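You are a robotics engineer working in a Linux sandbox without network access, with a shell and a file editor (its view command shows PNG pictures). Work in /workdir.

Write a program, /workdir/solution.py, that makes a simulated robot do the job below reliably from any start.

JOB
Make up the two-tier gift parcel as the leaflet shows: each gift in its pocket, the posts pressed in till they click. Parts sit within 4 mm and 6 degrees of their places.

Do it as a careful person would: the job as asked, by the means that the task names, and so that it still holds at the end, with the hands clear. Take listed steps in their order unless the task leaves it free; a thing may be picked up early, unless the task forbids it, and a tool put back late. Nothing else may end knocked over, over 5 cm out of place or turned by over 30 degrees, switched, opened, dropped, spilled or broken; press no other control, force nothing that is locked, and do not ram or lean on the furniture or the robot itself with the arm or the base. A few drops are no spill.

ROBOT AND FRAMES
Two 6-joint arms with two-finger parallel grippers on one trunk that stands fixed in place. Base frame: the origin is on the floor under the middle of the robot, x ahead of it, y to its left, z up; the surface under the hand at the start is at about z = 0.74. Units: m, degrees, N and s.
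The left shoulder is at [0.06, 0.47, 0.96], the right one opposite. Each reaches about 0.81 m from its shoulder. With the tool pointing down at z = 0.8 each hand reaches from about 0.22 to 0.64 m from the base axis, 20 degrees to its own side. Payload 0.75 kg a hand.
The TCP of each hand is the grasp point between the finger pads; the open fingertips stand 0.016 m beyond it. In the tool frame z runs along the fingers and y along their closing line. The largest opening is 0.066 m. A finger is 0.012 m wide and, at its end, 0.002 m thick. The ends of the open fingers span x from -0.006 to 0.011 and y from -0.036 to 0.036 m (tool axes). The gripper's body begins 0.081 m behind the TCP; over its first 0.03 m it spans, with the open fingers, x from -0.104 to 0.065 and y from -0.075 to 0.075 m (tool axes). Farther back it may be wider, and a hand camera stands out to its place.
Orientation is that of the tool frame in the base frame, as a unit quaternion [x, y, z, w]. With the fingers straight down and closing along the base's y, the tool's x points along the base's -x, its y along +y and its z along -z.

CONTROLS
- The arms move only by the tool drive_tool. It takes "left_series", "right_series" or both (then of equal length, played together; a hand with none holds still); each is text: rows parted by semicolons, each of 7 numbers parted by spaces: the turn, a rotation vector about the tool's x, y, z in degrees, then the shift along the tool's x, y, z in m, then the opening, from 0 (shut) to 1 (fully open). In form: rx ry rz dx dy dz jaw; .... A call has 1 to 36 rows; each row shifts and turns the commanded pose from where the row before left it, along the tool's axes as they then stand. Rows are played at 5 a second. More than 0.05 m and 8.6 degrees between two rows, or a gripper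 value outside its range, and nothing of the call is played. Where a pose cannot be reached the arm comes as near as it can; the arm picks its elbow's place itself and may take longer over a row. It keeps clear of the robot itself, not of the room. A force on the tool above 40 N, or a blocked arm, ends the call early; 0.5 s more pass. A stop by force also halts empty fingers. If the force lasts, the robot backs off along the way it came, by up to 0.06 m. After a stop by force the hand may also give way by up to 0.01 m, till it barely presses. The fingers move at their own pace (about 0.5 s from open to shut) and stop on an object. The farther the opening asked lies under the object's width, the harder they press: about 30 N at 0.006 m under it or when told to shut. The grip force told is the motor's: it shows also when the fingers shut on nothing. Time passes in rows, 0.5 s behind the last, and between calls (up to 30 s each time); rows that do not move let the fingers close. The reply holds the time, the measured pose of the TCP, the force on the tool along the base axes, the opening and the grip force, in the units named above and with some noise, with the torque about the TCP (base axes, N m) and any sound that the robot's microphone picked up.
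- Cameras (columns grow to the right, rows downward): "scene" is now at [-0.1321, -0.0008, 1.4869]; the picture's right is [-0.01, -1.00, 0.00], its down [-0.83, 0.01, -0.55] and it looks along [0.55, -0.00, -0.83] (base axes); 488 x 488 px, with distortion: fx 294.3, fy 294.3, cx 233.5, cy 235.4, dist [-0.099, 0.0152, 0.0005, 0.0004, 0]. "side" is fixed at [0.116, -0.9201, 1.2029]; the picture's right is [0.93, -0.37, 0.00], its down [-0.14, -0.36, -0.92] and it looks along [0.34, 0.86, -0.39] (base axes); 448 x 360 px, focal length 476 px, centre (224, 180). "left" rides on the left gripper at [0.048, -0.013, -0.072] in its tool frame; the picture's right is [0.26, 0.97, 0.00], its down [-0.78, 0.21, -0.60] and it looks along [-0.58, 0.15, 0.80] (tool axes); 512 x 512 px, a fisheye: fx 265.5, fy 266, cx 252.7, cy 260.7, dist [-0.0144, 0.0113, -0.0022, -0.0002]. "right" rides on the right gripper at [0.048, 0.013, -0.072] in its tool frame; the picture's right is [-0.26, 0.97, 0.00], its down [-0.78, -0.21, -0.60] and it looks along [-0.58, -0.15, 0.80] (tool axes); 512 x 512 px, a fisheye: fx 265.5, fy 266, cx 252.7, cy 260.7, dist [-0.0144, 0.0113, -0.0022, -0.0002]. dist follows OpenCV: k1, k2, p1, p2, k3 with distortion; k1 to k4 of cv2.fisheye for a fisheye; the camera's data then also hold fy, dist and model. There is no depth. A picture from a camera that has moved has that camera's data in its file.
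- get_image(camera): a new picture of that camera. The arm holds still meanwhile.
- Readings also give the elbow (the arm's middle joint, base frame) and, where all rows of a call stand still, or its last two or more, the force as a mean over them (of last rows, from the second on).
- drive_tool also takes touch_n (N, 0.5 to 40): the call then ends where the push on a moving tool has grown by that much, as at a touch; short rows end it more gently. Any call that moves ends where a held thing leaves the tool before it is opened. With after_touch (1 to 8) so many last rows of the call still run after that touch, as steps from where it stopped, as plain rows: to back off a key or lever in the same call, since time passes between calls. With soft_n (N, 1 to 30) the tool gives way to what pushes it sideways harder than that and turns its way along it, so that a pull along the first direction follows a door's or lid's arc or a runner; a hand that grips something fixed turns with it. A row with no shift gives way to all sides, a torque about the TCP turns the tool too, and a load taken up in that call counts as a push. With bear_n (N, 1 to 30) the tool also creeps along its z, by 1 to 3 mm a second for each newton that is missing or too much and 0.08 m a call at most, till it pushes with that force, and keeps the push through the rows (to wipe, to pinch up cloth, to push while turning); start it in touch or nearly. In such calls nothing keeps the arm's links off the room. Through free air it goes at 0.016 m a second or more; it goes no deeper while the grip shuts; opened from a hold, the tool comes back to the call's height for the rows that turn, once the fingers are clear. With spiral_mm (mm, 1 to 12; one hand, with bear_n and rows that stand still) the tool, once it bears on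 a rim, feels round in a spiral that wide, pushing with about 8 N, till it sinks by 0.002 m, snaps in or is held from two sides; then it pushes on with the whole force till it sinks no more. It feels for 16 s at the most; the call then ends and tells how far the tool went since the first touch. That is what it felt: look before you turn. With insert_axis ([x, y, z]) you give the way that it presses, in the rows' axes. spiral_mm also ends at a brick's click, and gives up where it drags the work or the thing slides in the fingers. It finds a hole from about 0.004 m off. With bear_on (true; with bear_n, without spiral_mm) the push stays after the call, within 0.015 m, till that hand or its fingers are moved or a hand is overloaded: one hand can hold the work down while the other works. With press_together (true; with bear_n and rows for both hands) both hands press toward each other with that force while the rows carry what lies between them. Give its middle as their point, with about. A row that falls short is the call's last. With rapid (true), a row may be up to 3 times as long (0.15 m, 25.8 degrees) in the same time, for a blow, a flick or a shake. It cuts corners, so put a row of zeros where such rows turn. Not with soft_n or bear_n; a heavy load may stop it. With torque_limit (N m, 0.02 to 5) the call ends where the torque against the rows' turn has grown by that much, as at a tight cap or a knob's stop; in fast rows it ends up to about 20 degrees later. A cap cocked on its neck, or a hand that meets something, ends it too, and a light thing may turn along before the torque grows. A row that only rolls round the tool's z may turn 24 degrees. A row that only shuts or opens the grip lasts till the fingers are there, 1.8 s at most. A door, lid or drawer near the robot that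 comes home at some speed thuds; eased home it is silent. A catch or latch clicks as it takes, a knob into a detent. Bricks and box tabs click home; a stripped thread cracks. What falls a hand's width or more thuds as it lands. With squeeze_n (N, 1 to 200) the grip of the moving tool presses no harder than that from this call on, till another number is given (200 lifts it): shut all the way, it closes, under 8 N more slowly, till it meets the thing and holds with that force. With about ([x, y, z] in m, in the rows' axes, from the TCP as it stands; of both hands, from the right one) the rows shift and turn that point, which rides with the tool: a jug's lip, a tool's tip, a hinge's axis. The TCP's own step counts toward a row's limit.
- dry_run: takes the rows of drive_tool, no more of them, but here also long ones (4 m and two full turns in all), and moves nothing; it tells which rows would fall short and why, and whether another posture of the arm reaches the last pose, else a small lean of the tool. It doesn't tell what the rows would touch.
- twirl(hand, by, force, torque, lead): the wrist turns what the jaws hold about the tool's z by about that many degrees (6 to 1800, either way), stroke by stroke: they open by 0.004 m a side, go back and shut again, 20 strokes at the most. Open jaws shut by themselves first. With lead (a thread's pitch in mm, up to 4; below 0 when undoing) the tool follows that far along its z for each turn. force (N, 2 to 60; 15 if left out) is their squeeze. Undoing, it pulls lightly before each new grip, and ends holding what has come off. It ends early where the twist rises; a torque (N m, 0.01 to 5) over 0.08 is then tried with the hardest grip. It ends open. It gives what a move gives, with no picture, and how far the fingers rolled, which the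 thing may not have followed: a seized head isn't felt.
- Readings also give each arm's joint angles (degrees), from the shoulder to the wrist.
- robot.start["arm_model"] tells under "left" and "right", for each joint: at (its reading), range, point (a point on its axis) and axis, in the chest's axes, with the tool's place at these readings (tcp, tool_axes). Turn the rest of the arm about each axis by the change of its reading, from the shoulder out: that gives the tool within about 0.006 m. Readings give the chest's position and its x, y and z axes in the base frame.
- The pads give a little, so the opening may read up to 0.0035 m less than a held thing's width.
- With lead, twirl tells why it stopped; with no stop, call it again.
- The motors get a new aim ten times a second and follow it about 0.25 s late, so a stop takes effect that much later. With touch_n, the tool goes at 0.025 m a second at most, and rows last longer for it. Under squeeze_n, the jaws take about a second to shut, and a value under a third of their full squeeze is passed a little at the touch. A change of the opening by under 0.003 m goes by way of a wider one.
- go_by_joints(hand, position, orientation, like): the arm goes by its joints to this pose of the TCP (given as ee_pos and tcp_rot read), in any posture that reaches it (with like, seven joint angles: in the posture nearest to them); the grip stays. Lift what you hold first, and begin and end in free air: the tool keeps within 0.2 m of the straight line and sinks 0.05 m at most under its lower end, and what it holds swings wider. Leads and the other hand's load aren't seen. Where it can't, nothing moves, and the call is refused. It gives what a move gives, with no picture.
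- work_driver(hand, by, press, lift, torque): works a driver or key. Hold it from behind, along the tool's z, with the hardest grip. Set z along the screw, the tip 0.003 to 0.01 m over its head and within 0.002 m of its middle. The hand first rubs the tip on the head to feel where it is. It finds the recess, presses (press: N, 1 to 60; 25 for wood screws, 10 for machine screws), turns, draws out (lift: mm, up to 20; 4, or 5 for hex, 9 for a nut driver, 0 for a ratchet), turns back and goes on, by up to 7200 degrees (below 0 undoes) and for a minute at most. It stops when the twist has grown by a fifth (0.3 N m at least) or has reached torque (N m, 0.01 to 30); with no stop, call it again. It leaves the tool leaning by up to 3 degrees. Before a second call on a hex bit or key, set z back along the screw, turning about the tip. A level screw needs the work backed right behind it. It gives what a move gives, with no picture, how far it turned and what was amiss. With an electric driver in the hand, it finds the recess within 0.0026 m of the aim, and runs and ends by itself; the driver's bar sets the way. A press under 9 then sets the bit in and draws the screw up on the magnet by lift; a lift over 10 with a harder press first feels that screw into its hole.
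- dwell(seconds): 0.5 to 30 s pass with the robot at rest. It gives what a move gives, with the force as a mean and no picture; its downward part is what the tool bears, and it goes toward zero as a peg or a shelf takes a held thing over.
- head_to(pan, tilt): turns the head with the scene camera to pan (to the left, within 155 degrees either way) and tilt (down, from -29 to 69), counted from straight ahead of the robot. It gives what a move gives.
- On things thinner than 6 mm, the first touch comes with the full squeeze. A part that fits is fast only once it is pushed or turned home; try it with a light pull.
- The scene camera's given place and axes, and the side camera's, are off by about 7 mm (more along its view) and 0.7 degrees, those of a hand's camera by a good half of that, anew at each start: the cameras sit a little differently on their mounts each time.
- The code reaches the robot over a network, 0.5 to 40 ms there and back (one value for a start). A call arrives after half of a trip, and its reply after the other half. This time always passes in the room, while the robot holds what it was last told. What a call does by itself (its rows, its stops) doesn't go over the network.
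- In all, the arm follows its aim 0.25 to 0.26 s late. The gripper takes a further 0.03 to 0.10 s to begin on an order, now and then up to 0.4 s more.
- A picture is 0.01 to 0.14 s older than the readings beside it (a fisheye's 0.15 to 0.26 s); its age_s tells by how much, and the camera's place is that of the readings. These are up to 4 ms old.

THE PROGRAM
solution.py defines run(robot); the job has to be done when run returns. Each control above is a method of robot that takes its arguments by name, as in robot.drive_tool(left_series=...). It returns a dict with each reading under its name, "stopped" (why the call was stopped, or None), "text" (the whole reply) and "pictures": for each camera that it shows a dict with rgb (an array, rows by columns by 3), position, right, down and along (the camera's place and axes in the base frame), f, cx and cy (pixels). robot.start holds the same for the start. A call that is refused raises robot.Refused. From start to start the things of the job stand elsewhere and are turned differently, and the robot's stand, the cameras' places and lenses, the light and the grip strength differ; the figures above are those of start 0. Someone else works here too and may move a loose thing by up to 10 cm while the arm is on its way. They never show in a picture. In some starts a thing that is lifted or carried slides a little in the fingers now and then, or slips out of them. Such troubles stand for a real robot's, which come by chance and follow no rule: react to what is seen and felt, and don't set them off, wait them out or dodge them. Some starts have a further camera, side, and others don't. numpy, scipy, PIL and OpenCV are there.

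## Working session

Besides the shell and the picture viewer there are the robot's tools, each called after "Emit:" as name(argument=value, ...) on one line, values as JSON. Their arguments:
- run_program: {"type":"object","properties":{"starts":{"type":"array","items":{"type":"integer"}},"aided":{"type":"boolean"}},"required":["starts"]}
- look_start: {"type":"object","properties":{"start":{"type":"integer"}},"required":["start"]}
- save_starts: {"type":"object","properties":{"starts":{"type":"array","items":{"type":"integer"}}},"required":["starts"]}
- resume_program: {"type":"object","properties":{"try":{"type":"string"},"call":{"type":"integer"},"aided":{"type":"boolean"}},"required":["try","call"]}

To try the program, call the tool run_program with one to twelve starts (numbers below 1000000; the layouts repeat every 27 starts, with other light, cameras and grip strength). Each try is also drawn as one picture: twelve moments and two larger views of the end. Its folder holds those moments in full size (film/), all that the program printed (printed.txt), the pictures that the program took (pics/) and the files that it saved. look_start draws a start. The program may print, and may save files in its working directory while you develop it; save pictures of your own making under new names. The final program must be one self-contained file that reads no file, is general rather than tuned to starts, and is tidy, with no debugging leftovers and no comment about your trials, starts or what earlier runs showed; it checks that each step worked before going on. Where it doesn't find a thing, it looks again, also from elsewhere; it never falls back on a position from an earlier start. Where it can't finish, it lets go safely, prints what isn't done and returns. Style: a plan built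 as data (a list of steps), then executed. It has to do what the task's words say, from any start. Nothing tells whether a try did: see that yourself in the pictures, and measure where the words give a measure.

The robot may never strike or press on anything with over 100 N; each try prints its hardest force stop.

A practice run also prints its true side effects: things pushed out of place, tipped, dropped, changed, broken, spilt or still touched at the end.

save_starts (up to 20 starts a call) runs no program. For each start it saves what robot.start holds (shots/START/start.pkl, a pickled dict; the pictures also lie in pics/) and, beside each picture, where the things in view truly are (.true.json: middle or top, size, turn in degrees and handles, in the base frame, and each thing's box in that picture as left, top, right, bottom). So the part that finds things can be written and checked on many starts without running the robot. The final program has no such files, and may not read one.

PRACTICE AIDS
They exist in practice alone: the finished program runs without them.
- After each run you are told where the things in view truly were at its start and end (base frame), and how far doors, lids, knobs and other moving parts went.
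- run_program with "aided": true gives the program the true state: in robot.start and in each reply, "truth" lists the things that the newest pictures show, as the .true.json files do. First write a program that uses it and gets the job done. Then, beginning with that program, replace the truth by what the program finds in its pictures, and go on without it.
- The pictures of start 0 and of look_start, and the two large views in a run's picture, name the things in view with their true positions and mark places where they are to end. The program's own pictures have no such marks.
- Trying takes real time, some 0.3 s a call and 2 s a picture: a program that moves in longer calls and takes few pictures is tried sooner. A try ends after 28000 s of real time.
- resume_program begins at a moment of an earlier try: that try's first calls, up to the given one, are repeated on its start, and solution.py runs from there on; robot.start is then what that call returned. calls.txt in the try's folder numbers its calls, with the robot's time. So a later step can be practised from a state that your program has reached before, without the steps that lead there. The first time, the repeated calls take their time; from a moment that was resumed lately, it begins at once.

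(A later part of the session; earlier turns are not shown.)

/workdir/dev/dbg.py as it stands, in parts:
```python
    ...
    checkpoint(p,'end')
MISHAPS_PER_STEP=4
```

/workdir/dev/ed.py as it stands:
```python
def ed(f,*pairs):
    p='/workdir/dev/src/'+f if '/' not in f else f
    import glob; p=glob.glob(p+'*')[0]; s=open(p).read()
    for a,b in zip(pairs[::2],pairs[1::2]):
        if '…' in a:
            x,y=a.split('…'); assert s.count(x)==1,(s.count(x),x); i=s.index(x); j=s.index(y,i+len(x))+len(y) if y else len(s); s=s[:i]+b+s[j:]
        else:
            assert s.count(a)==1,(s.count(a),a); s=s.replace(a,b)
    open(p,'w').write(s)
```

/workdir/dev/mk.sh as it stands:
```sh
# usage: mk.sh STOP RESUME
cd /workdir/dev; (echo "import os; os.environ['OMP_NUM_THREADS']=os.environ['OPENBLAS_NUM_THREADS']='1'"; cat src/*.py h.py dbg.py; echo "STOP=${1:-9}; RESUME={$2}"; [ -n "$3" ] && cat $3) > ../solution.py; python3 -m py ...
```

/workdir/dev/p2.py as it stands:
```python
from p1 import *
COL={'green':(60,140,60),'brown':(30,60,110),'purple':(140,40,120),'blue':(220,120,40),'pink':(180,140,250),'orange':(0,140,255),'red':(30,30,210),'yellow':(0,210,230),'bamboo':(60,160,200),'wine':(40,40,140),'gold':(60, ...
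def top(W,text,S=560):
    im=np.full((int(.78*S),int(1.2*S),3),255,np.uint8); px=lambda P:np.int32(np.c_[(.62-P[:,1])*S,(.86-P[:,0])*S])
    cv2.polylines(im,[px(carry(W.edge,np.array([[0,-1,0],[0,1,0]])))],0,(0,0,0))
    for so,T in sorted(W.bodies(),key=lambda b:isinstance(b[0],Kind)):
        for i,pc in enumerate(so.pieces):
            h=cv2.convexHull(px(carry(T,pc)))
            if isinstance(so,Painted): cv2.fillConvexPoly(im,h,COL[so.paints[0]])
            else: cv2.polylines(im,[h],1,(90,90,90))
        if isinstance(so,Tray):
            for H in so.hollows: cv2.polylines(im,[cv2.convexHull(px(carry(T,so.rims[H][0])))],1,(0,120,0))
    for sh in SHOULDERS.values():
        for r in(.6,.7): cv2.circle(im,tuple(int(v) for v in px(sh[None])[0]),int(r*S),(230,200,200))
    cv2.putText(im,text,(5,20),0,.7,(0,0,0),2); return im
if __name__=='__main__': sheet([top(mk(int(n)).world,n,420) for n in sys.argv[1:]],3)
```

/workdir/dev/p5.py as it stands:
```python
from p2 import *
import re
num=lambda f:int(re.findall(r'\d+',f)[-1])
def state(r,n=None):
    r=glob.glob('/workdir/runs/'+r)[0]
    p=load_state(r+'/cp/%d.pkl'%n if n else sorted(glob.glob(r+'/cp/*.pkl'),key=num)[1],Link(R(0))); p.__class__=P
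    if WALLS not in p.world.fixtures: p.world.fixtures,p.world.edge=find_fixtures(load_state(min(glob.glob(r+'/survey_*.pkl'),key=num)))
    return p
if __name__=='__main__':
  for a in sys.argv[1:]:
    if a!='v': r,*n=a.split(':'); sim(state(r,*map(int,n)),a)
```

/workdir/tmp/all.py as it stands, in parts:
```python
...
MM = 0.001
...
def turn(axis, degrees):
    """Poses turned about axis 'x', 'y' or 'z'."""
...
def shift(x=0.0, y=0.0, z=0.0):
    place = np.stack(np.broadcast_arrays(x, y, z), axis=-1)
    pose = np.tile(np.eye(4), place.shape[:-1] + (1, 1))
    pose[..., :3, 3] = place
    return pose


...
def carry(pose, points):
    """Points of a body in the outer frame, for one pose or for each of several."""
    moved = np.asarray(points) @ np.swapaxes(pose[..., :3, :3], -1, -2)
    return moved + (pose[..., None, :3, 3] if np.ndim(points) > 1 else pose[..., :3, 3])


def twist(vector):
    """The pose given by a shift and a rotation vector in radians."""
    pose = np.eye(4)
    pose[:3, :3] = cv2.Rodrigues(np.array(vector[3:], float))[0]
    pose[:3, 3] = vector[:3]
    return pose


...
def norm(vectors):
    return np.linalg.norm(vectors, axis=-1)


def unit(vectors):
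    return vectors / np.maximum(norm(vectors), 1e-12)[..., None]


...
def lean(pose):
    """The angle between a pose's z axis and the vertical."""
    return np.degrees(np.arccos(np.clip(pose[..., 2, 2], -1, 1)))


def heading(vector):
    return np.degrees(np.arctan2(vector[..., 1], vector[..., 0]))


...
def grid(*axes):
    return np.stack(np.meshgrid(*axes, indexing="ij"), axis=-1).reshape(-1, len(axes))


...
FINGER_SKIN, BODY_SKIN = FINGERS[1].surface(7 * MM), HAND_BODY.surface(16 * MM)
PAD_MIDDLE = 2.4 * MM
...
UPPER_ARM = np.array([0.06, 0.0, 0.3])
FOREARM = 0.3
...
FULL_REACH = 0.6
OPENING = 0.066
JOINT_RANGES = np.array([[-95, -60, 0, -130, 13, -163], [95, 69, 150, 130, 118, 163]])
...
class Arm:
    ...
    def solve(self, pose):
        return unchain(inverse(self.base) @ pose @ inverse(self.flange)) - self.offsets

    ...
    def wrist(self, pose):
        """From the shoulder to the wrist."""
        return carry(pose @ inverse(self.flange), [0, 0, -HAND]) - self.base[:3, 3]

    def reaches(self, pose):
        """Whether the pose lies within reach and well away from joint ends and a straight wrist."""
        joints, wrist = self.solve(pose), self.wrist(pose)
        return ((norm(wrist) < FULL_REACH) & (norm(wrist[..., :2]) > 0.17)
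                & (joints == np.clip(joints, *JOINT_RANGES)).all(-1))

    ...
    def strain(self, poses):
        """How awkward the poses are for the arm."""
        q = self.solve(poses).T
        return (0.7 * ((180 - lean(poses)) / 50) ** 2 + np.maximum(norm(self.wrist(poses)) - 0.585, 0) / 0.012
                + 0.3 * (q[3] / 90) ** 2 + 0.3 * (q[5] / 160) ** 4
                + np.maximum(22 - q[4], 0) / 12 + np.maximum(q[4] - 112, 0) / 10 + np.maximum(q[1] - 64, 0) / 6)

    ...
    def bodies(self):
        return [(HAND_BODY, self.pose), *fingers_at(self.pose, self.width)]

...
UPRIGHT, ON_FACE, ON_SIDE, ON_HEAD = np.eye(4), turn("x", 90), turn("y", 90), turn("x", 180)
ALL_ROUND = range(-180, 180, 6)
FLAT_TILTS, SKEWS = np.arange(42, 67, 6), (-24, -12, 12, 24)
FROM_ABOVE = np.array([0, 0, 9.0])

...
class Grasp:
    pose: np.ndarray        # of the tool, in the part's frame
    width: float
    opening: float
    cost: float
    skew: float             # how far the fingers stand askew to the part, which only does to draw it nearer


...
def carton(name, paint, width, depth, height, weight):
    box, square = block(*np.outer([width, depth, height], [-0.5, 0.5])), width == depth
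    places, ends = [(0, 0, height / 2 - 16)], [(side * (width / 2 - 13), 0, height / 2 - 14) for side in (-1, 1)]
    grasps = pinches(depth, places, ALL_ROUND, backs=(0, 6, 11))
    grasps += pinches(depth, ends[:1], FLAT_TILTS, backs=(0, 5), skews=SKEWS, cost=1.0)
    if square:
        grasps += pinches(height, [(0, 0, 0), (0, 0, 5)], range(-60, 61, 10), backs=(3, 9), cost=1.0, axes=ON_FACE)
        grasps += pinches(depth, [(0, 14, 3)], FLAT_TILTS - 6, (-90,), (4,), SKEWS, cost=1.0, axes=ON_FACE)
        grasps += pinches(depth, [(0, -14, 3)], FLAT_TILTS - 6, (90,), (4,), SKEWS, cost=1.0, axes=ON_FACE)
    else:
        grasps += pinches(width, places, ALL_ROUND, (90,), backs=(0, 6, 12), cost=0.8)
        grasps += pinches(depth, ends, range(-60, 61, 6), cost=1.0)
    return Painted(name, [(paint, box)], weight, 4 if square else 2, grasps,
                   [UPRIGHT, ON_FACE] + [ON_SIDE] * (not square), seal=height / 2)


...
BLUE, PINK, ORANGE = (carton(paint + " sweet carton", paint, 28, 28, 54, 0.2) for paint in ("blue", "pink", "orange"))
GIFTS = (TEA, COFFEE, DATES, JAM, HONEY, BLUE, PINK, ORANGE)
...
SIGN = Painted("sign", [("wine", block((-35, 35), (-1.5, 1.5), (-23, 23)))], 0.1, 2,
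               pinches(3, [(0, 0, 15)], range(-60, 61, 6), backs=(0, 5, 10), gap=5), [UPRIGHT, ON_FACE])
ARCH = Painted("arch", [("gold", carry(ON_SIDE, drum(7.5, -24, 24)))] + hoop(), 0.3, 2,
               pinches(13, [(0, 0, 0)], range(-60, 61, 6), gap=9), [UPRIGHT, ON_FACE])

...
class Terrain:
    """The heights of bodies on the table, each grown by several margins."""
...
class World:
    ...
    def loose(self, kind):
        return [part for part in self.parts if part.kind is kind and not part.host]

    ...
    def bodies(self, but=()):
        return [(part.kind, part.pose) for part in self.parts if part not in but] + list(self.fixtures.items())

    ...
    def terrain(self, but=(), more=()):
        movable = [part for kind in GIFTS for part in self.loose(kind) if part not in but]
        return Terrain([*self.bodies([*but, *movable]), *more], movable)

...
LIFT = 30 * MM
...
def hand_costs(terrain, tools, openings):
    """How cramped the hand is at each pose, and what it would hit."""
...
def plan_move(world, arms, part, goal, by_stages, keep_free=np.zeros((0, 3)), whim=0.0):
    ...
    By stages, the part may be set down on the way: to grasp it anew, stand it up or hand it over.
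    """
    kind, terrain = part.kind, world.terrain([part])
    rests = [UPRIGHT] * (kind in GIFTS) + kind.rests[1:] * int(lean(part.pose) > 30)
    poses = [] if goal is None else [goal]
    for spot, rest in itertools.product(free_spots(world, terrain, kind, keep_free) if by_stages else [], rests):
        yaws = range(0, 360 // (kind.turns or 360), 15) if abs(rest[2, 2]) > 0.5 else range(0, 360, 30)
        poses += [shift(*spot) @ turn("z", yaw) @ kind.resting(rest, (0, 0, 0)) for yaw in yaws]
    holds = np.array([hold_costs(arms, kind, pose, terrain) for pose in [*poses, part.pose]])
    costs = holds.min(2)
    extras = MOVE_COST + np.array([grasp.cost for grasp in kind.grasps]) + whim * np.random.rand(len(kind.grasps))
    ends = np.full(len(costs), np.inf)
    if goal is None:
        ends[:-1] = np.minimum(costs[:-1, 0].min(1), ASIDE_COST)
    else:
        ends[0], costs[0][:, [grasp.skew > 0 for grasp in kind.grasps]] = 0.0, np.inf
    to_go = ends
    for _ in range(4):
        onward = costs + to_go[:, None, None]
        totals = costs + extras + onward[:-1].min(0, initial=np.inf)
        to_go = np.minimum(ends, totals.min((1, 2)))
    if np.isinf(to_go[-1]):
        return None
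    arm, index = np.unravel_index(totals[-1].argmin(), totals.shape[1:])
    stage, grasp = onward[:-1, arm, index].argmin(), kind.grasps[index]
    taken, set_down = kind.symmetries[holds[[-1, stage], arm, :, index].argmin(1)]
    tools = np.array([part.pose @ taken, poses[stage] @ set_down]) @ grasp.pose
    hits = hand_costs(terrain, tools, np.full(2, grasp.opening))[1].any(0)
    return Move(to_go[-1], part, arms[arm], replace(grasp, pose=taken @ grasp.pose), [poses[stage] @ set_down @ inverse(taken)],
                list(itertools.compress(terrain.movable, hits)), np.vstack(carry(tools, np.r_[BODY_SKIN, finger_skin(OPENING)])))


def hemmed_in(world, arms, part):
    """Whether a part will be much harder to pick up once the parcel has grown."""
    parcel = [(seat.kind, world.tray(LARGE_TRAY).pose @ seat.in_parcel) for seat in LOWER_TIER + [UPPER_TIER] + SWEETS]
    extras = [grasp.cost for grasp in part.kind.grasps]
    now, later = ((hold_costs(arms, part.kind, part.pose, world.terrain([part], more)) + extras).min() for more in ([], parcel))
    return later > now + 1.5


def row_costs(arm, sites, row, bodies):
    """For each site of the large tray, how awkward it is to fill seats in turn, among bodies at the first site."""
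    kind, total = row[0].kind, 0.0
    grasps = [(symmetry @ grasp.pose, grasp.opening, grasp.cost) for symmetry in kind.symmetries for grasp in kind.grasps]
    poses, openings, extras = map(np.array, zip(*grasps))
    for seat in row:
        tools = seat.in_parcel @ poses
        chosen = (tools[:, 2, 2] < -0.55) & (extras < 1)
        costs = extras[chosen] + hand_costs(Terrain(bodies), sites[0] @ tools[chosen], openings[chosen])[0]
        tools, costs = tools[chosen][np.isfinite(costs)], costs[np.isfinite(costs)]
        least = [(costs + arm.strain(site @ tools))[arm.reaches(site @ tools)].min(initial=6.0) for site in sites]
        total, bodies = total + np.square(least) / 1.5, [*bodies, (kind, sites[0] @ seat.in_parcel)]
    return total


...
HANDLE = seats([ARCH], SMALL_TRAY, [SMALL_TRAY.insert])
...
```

```bash
cd /workdir/dev; cat p4.py; cat > e1.py <<'E'
from ed import ed
ed('f_','''FLAT_TILTS, SKEWS = np.arange(42, 67, 6), (-24, -12, 12, 24)
''','''FLAT_TILTS = np.arange(42, 67, 6)
''',
'''    skew: float             # how far''','''    skew: float = 0.0       # how far''',
'''def pinches(…itertools.product(places, tilts, yaws, backs, skews)]
''','''def pinches(width, places, tilts, yaws=(0,), backs=(0,), gap=7, cost=0.0, axes=UPRIGHT):
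    """Grasps at places in a part, tilted about the closing line and drawn back along the fingers."""
    return [Grasp(shift(*np.multiply(place, MM)) @ axes @ turn("z", yaw) @ turn("y", 180 - tilt) @ shift(-PAD_MIDDLE, 0, -back * MM),
                  width * MM, min((width + 2 * gap) * MM, OPENING), cost + 0.04 * back)
            for place, tilt, yaw, back in itertools.product(places, tilts, yaws, backs)]
''',
'''    grasps += pinches(depth, ends[:1], FLAT_TILTS, backs=(0, 5), skews=SKEWS, cost=1.0)
''','''    grasps += pinches(depth, [(0, 0, 19 - height / 2)], range(60, 301, 6), backs=(6,), cost=1.0)
''',
'''        grasps += pinches(depth, [(0, 14, 3)], FLAT_TILTS - 6, (-90,), (4,), SKEWS, cost=1.0, axes=ON_FACE)
        grasps += pinches(depth, [(0, -14, 3)], FLAT_TILTS - 6, (90,), (4,), SKEWS, cost=1.0, axes=ON_FACE)
''','',
'''               pinches(13, [(0, 0, 0)], range(-60, 61, 6), gap=9), [UPRIGHT, ON_FACE])''',
'''               pinches(13, [(0, 0, 0)], range(-60, 61, 6), gap=9) + pinches(13, [(16, 0, 0)], range(-60, 61, 6), gap=9, cost=0.4)
               + pinches(8.6, [(45, 0, -4)], range(-60, 61, 6), gap=9, cost=2.0), [UPRIGHT, ON_FACE])''',
'''pinches(3, [(0, 0, 15)], range(-60, 61, 6), backs=(0, 5, 10), gap=5), [UPRIGHT, ON_FACE])''',
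'''pinches(3, [(0, 0, 15)], range(-60, 61, 6), backs=(0, 5, 10), gap=5)
               + pinches(3, [(22, 0, 15)], range(-60, 61, 6), backs=(0, 5), gap=5, cost=0.7), [UPRIGHT, ON_FACE])''')
ed('i_','''def hold_costs(arms, kind, pose, terrain):…    return costs
''','''def workable(arm, tools):
    """Whether the arm reaches the poses from above, and can lift from them."""
    chosen = (tools[..., 2, 2] < -0.35) & (norm(arm.wrist(tools)) < FULL_REACH)
    chosen[chosen] = arm.reaches(tools[chosen]) & arm.reaches(shift(z=0.6 * LIFT) @ tools[chosen])
    return chosen


def askew_grasps(arm, part):
    """Grasps that reach farther, as the hand is turned from its usual poses toward the line from the shoulder."""
    grasps = []
    for symmetry, grasp in itertools.product(part.kind.symmetries[::1 if part.kind.turns else 2], part.kind.grasps):
        tool = part.pose @ symmetry @ grasp.pose
        outward = unit((tool[:3, 3] - arm.shoulder) * [1, 1, 0])
        if tool[:3, 2] @ outward > 0.55 and tool[2, 2] < -0.3:
            wanted = np.cross([0, 0, 1], outward) @ tool[:3, :3]
            skew = min(np.degrees(np.arccos(min(abs(wanted[1]), 1))), 22)
            axis = unit(np.cross([0, wanted[1]], wanted))
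            pose = symmetry @ grasp.pose @ shift(z=8 * MM) @ twist(np.r_[0, 0, 0, axis * np.radians(skew)]) @ shift(z=-12 * MM)
            grasps.append(Grasp(pose, grasp.width, min(grasp.opening + 0.5 * skew * MM, OPENING), grasp.cost + 1.5 + skew / 8, skew))
    tools = part.pose @ np.reshape([grasp.pose for grasp in grasps], (-1, 4, 4))
    return list(itertools.compress(grasps, workable(arm, tools)))


def hold_costs(arms, kind, grasps, pose, terrain):
    """The cost of holding a part at a pose: by arm, symmetry and grasp."""
    tools = pose @ kind.symmetries[:, None] @ np.array([grasp.pose for grasp in grasps])
    openings = np.array([grasp.opening for grasp in grasps])
    costs = np.full((len(arms), *tools.shape[:2]), np.inf)
    for index, arm in enumerate(arms):
        chosen = workable(arm, tools)
        costs[index][chosen] = arm.strain(tools[chosen]) + hand_costs(terrain, tools[chosen], openings[chosen.nonzero()[1]])[0]
    return costs
''',
'''    holds = np.array([hold_costs(arms, kind, pose, terrain) for pose in [*poses, part.pose]])
''','''    far_arms = [arm for arm in arms if by_stages and norm(part.pose[:3, 3] - arm.shoulder) > 0.6]
    grasps = kind.grasps + [grasp for arm in far_arms for grasp in askew_grasps(arm, part)]
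    holds = np.array([hold_costs(arms, kind, grasps, pose, terrain) for pose in [*poses, part.pose]])
''',
'''np.array([grasp.cost for grasp in kind.grasps]) + whim * np.random.rand(len(kind.grasps))''','''np.array([grasp.cost for grasp in grasps]) + whim * np.random.rand(len(grasps))''',
'''        ends[0], costs[0][:, [grasp.skew > 0 for grasp in kind.grasps]] = 0.0, np.inf
''','''        ends[0], costs[0, :, len(kind.grasps):] = 0.0, np.inf
''',
'argmin(), kind.grasps[index]','argmin(), grasps[index]',
'''    extras = [grasp.cost for grasp in part.kind.grasps]
    now, later = ((hold_costs(arms, part.kind, part.pose, world.terrain([part], more)) + extras).min() for more in ([], parcel))
''','''    grasps = part.kind.grasps + askew_grasps(arms[0], part)
    now, later = (np.min(hold_costs(arms, part.kind, grasps, part.pose, world.terrain([part], more)) + [grasp.cost for grasp in grasps])
                  for more in ([], parcel))
''',
'[arm.reaches(site @ tools)]','[workable(arm, site @ tools)]')
E
python3 e1.py; cat > w6.py <<'E'
from p5 import *
p=state('036_start83'); W=p.world; q=[q for q in W.parts if q.kind is BLUE and lean(q.pose)>20][0]
t0=time.time(); G_=askew_grasps(p.arms[0],q); print(len(G_),time.time()-t0)
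h=hold_costs(p.arms,BLUE,G_,q.pose,Terrain(W.bodies([x for x in W.parts if x.kind in GIFTS])))
I=np.argwhere(np.isfinite(h)); print(len(I))
for a,s,g in sorted(I,key=lambda i:h[tuple(i)])[:12]:
        G=G_[g]; T=q.pose@BLUE.symmetries[s]@G.pose
        print(a,s,g,'%.1f'%h[a,s,g],'%.0f'%G.skew,G.pose[:3,3]*1e3,G.pose[:3,2],'tilt %.0f'%(180-lean(T)),'wr %.3f'%norm(p.arms[a].wrist(T)),p.arms[a].solve(T).round())
E
python3 w6.py;  python3 p5.py 036_start83 036_start93 035_start54
```

```text
# share of random gift poses that can be picked up at all
from p2 import *
p=mk(0); W=p.world; W.parts=[q for q in W.parts if q.kind not in GIFTS]; W.tray(LARGE_TRAY).pose=shift(.42,0,.761)@turn('z',180); t=W.terrain()
rng=np.random.default_rng(0); ims=[]
for k,rest in (BLUE,UPRIGHT),(BLUE,ON_FACE),(TEA,UPRIGHT),(TEA,ON_FACE),(JAM,UPRIGHT),(JAM,ON_FACE):
    bad=[]; n=0
    while n<250:
        xy=rng.uniform([.28,-.02],[.76,.56]); P=shift(*xy,0)@turn('z',rng.uniform(0,360))@k.resting(rest,(0,0,0)); h=t.under(carry(P,k.shell))
        if np.ptp(h)>.002 or h.max()>.75 or norm(xy-SHOULDERS['left'][:2])>.75: continue
        n+=1; P[2,3]+=h.max()
        if np.isinf(hold_costs(p.arms,k,P,t).min()): bad.append(Part(k,P))
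    V=copy.copy(W); V.parts=W.parts+bad; ims.append(top(V,'%d/250'%len(bad),380))
sheet(ims,3)
0 0.0182492733001709
036_start83 29s site(388 -70 -90 c33.6 b1 r t0) -tea:L3.3[0,0] site(388 -70 -90 c32.4 b0 r t0) dat:L5.0[48,48] hon:L5.1[36,36] hon:L7.0[35,54] blu:L8.4[17,18] blu:R5.0[42,42] pin:L5.1[42,42] !!!no way is found to bring the blue sweet carton to its place
036_start93 18s site(475 29 180 c16.9 b2 l t12) -jam:L3.3[1,0] site(475 29 180 c15.7 b1 l t12) -pin:L3.3[0,0] site(475 29 180 c14.5 b0 l t12) tea:L4.9[42,42] pos:R5.1[48,48] blu:L6.0[48,48] pin:L5.0[42,42] sig:R6.3[30,30] !!!no way is found to bring the arch to its place
035_start54 23s site(386 -11 -90 c6.5 b0 r t6) -dat:R9.9[66,66] -dat:R4.4[36,36] ora:L7.1[42,48] blu:L12.8[20,20] blu:L5.6[42,48]Traceback (most recent call last):
  File "/workdir/dev/w6.py", line 4, in <module>
    h=hold_costs(p.arms,BLUE,G_,q.pose,Terrain(W.bodies([x for x in W.parts if x.kind in GIFTS])))
  File "/workdir/tmp/all.py", line 1536, in hold_costs
    tools = pose @ kind.symmetries[:, None] @ np.array([grasp.pose for grasp in grasps])
            ~~~~~~~~~~~~~~~~~~~~~~~~~~~~~~~~^~~~~~~~~~~~~~~~~~~~~~~~~~~~~~~~~~~~~~~~~~~~
ValueError: matmul: Input operand 1 has a mismatch in its core dimension 0, with gufunc signature (n?,k),(k,m?)->(n?,m?) (size 0 is different from 4)
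```

```bash
cd /workdir/dev; cat > w6.py <<'E'
from p5 import *
p=state('036_start83'); W=p.world; q=[q for q in W.parts if q.kind is BLUE and lean(q.pose)>20][0]; a=p.arms[0]
ow=O.workable; O.workable=lambda a,t:np.ones(len(t),bool)
G_=askew_grasps(a,q); print(len(G_),a.offsets,a.base[:3,3],q.pose[:3,3]*1e3); O.workable=ow
T=q.pose@np.array([g.pose for g in G_]); J=a.solve(T)
for i in np.argsort(J[:,1])[:8]: print('%.0f'%G_[i].skew,G_[i].pose[:3,3]*1e3,T[i,:3,3]*1e3,'tilt %.0f'%(180-lean(T[i])),'wr %.3f'%norm(a.wrist(T[i])),J[i].round(),carry(T[i],BODY_SKIN)[:,2].min().round(3))
p=state('036_start93'); W=p.world; q=W.loose(ARCH)[0]; a=p.arms[1]; print(q.pose[:3,3],heading(q.pose[:3,0]),W.edge[:3,3])
h=hold_costs(p.arms,ARCH,ARCH.grasps,q.pose,W.terrain([q]))[1].min(0); print(h.reshape(3,-1).round(1))
for s in (475,29,180),(430,62,90):
  g=shift(s[0]/1e3,s[1]/1e3,.761)@turn('z',s[2])@HANDLE[0].in_parcel
  print(hold_costs(p.arms,ARCH,ARCH.grasps,g,W.terrain([q]))[1].min(0).reshape(3,-1).round(1))
E
python3 w6.py
```

```text
92 [-0.68  0.21 -0.84  0.12 -1.27 -0.02] [0.06 0.47 0.96] [680.1   57.   765.45]
19 [  3.74   8.65 -12.51] [667.96  66.62 763.09] tilt 58 wr 0.572 [-33.  68.  51.   1.   4. 179.] 0.716
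19 [ 3.62 14.39  8.57] [675.3   58.18 781.86] tilt 64 wr 0.573 [ -33.   68.   50. -164.    4.  164.] 0.746
19 [ 3.75  9.65 -7.82] [669.82  64.74 767.1 ] tilt 58 wr 0.574 [-33.  68.  50.  -8.   6.   8.] 0.74
19 [ 3.59  9.64 -8.89] [669.17  65.05 766.29] tilt 64 wr 0.566 [ -33.   68.   54. -174.    7.  174.] 0.73
19 [ 3.61 12.91  4.  ] [673.87  59.95 777.63] tilt 64 wr 0.571 [-33.  68.  51. 179.   5.   1.] 0.718
19 [  3.58   8.16 -13.46] [667.74  66.82 762.06] tilt 64 wr 0.565 [-33.  68.  55. 179.   8.   1.] 0.702
19 [ 3.78 13.53  5.45] [674.27  59.54 779.11] tilt 58 wr 0.579 [-33.  68.  47.   1.   8. 179.] 0.732
19 [ 3.78 14.53 10.15] [676.13  57.66 783.12] tilt 58 wr 0.581 [-33.  69.  45.  -4.  10.   4.] 0.756
[ 0.66 -0.25  0.84] 90.57279593323072 [0.32 0.3  0.74]Traceback (most recent call last):
  File "/workdir/dev/w6.py", line 8, in <module>
    h=hold_costs(p.arms,ARCH,ARCH.grasps,q.pose,W.terrain([q]))[1].min(0); print(h.reshape(3,-1).round(1))
                                                                                 ~~~~~~~~~^^^^^^
ValueError: cannot reshape array of size 52 into shape (3,newaxis)
```

```bash
cd /workdir/dev; cat > e1.py <<'E'
from ed import ed
ed('i_','''def askew_grasps(arm, part):…    return list(itertools.compress(grasps, workable(arm, tools)))
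''','''def askew_grasps(arm, part):
    """Grasps that reach farther: with the very fingertips, and the hand turned toward the line from the shoulder."""
    bearing, grasps = heading(part.pose[:3, 3] - arm.shoulder), []
    for symmetry, grasp in itertools.product(part.kind.symmetries[::1 if part.kind.turns else 2], part.kind.grasps):
        tool = turn("z", -bearing) @ part.pose @ symmetry @ grasp.pose
        for sway, back in grid((-14, 0, 14), (12, 18)) if tool[0, 2] > 0.55 and tool[2, 2] < -0.3 else ():
            wanted = (turn("z", sway) @ tool)[1, :3]
            skew = min(np.degrees(np.arccos(min(abs(wanted[1]), 1))), 22)
            swing = twist(np.r_[0, 0, 0, unit(np.cross([0, wanted[1], 0], wanted)) * np.radians(skew)])
            grasps.append(Grasp(symmetry @ grasp.pose @ shift(z=8 * MM) @ swing @ shift(z=-back * MM), grasp.width,
                                min(grasp.opening + 0.5 * skew * MM, OPENING), grasp.cost + (back + skew) / 8, skew))
    tools = part.pose @ np.reshape([grasp.pose for grasp in grasps], (-1, 4, 4))
    return list(itertools.compress(grasps, workable(arm, tools)))
''')
E
python3 e1.py; cat > w6.py <<'E'
from p5 import *
p=state('036_start83'); W=p.world; q=[q for q in W.parts if q.kind is BLUE and lean(q.pose)>20][0]
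t0=time.time(); G_=askew_grasps(p.arms[0],q); print(len(G_),time.time()-t0)
h=hold_costs(p.arms,BLUE,G_,q.pose,Terrain(W.bodies([x for x in W.parts if x.kind in GIFTS])))
I=np.argwhere(np.isfinite(h)); print(len(I))
for a,s,g in sorted(I,key=lambda i:h[tuple(i)])[:12]:
        G=G_[g]; T=q.pose@BLUE.symmetries[s]@G.pose
        print(a,s,g,'%.1f'%h[a,s,g],'%.0f'%G.skew,G.pose[:3,3]*1e3,G.pose[:3,2],'tilt %.0f'%(180-lean(T)),'wr %.3f'%norm(p.arms[a].wrist(T)),p.arms[a].solve(T).round())
p=state('036_start93'); W=p.world; q=W.loose(ARCH)[0]; a=p.arms[1]; print(q.pose[:3,3],heading(q.pose[:3,0]),W.edge[:3,3])
sh=lambda h:print([(round(g.pose[0,3]*1e3),round(np.degrees(np.arcsin(g.pose[0,2]))),round(float(c),1)) for g,c in zip(ARCH.grasps,h[1].min(0)) if c<99])
sh(hold_costs(p.arms,ARCH,ARCH.grasps,q.pose,W.terrain([q])))
for s in (475,29,180),(430,62,90):
  g=shift(s[0]/1e3,s[1]/1e3,.761)@turn('z',s[2])@HANDLE[0].in_parcel
  sh(hold_costs(p.arms,ARCH,ARCH.grasps,g,W.terrain([q])))
E
python3 w6.py
```

```text
15 0.0533444881439209
5
0 0 6 1.9 19 [ 5.77 20.16 11.06] [-0.32 -0.94  0.11] tilt 52 wr 0.587 [-33.  69.  41.  -1.  20.   1.]
0 0 7 2.9 22 [ 6.74 14.88 10.35] [-0.37 -0.91  0.19] tilt 57 wr 0.583 [-31.  69.  44. -25.  14.  32.]
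0 0 12 3.4 22 [ 6.67 14.91 -6.96] [-0.37 -0.92  0.09] tilt 51 wr 0.583 [-32.  68.  44. -14.  20.  22.]
0 0 11 3.7 19 [ 5.77 15.19 -7.42] [-0.32 -0.94  0.11] tilt 52 wr 0.579 [-33.  68.  46.  -2.  16.   2.]
0 0 8 4.0 15 [ 1.87 20.9   8.78] [-0.1  -0.97  0.22] tilt 60 wr 0.579 [-37.  69.  46.  66.  18. -75.]
[ 0.66 -0.25  0.84] 90.57279593323072 [0.32 0.3  0.74]
[]
[(1, -60, 1.3), (1, -54, 1.1), (2, -48, 0.9), (2, -42, 0.7), (2, -36, 0.6), (2, -30, 0.5), (2, -24, 0.9), (2, 30, 0.4), (2, 36, 0.5), (2, 42, 0.7), (17, -60, 1.3), (17, -54, 1.1), (18, -48, 0.9), (18, -42, 0.7), (18, -36, 0.6), (18, -30, 0.5), (18, -24, 0.4), (18, 30, 1.2), (18, 36, 0.5), (18, 42, 0.7), (46, -60, 1.3), (46, -54, 1.1), (47, -48, 0.9), (47, -42, 0.7), (47, -36, 0.6), (47, -30, 0.5), (47, -24, 0.4), (47, -18, 0.3), (47, -12, 0.7)]
[(1, -60, 1.3), (1, -54, 1.1), (2, -48, 0.9), (2, -42, 0.7), (2, -36, 0.6), (2, -30, 0.5), (2, -24, 0.5), (2, 24, 0.7), (2, 30, 0.4), (2, 36, 0.5), (2, 42, 0.6), (17, -60, 1.3), (17, -54, 1.1), (18, -48, 0.9), (18, -42, 0.7), (18, -36, 0.6), (18, -30, 0.5), (18, -24, 0.4), (18, -18, 0.4), (18, 30, 0.4), (18, 36, 0.5), (18, 42, 0.6), (46, -60, 1.4), (46, -54, 1.1), (47, -48, 0.9), (47, -42, 0.7), (47, -36, 0.6), (47, -30, 0.5), (47, -24, 0.4), (47, -18, 0.4), (47, -12, 0.3)]
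```

```bash
cd /workdir/dev; cat > e1.py <<'E'
from ed import ed
ed('f_','''               pinches(13, [(0, 0, 0)], range(-60, 61, 6), gap=9) + pinches(13, [(16, 0, 0)], range(-60, 61, 6), gap=9, cost=0.4)
               + pinches(8.6, [(45, 0, -4)], range(-60, 61, 6), gap=9, cost=2.0), [UPRIGHT, ON_FACE])''',
'''               [grasp for roll in (0, -10, 10, -20, 20)
                for grasp in pinches(13, [(0, 0, 0)], range(-60, 61, 6), gap=9, cost=abs(roll) / 25, axes=turn("x", roll))],
               [UPRIGHT, ON_FACE])''')
ed('d_','[95, 69, 150,','[95, 69.5, 150,',
'''        wrist = self.wrist(pose)
        excess = np.maximum(norm(wrist[..., :2]) - np.sqrt(FULL_REACH ** 2 - wrist[..., 2] ** 2), 0)
''','''        wrist, lowest_elbow = self.wrist(pose), carry(turn("y", JOINT_RANGES[1, 1] + self.offsets[1]), UPPER_ARM)
        drop = np.clip(lowest_elbow[2] - wrist[..., 2], 0, FOREARM)
        span = np.minimum(np.sqrt(FULL_REACH ** 2 - wrist[..., 2] ** 2), lowest_elbow[0] + np.sqrt(FOREARM ** 2 - drop ** 2))
        excess = np.maximum(norm(wrist[..., :2]) - span, 0)
''')
ed('j_','if norm((arm.pose - tool)[:3, 3]) > 7 * MM:','if norm((arm.pose - tool)[:3, 3]) > 9 * MM:')
E
python3 e1.py; python3 p5.py 036_start83 & python3 p5.py 036_start93; wait; grep -B8 -A3 "at grasp.* 2[0-9]\.[0-9] " ../runs/036_start83/out.txt | grep -v -E "land|shot" | cut -c1-150 | head -12
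```

```text
036_start93 19s site(475 29 180 c16.9 b2 l t12) -jam:L3.3[1,0] site(475 29 180 c15.7 b1 l t12) -pin:L3.3[0,0] site(475 29 180 c14.5 b0 l t12) tea:L4.9[42,42] pos:R5.1[48,48] blu:L6.0[48,48] pin:L5.0[42,42] sig:R6.3[30,30] arc:R4.8[43,43]
036_start83 32s site(388 -70 -90 c33.6 b1 r t0) -tea:L3.3[0,0] site(388 -70 -90 c32.4 b0 r t0) dat:L5.0[48,48] hon:L5.1[36,36] hon:L7.0[35,54] blu:L8.4[17,18] blu:R5.0[42,42] pin:L5.1[42,42] blu:L15.9[52,20] blu:L5.6[42,48]
  set down, short -2.5
  refit coffee carton 1 0.77 [ 0.   0.9  1.9 -0.   0.4  0.2]  
 FILL coffee carton right cost 8.4 w34 (631 0 l0 y45) tilt 42 (458 -92 l0 y15) tilt 42 
  refit coffee carton 1 0.81 [ 0.5  1.3 -1.   0.2  0.1 -0.1]  
  at grasp [ 3.1  1.7 24.8  0.9 -1.3  0.1] F 5.4
  closed 0.2 of 34.0 [ 2.2  3.6 24.5  1.2 -1.4  0.3]
Could not put the cartons in the back row: the fingers missed the coffee carton.
== CP 157 find the parts t 342.4 cpu 65 21:21:44
--
  find blue sweet carton 0.33 [684.   50.1 759.6] lean 108 +
== CP 190 set the large tray within reach t 422.4 cpu 77 21:22:35
== CP 190 make room round it t 422.4 cpu 77 21:22:35
```

```bash
cd /workdir/dev; sed -i 's/^MISHAPS_PER_STEP=4/MISHAPS_PER_STEP=5/' dbg.py; sh mk.sh 99 ""
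```

```text
(no output)
```

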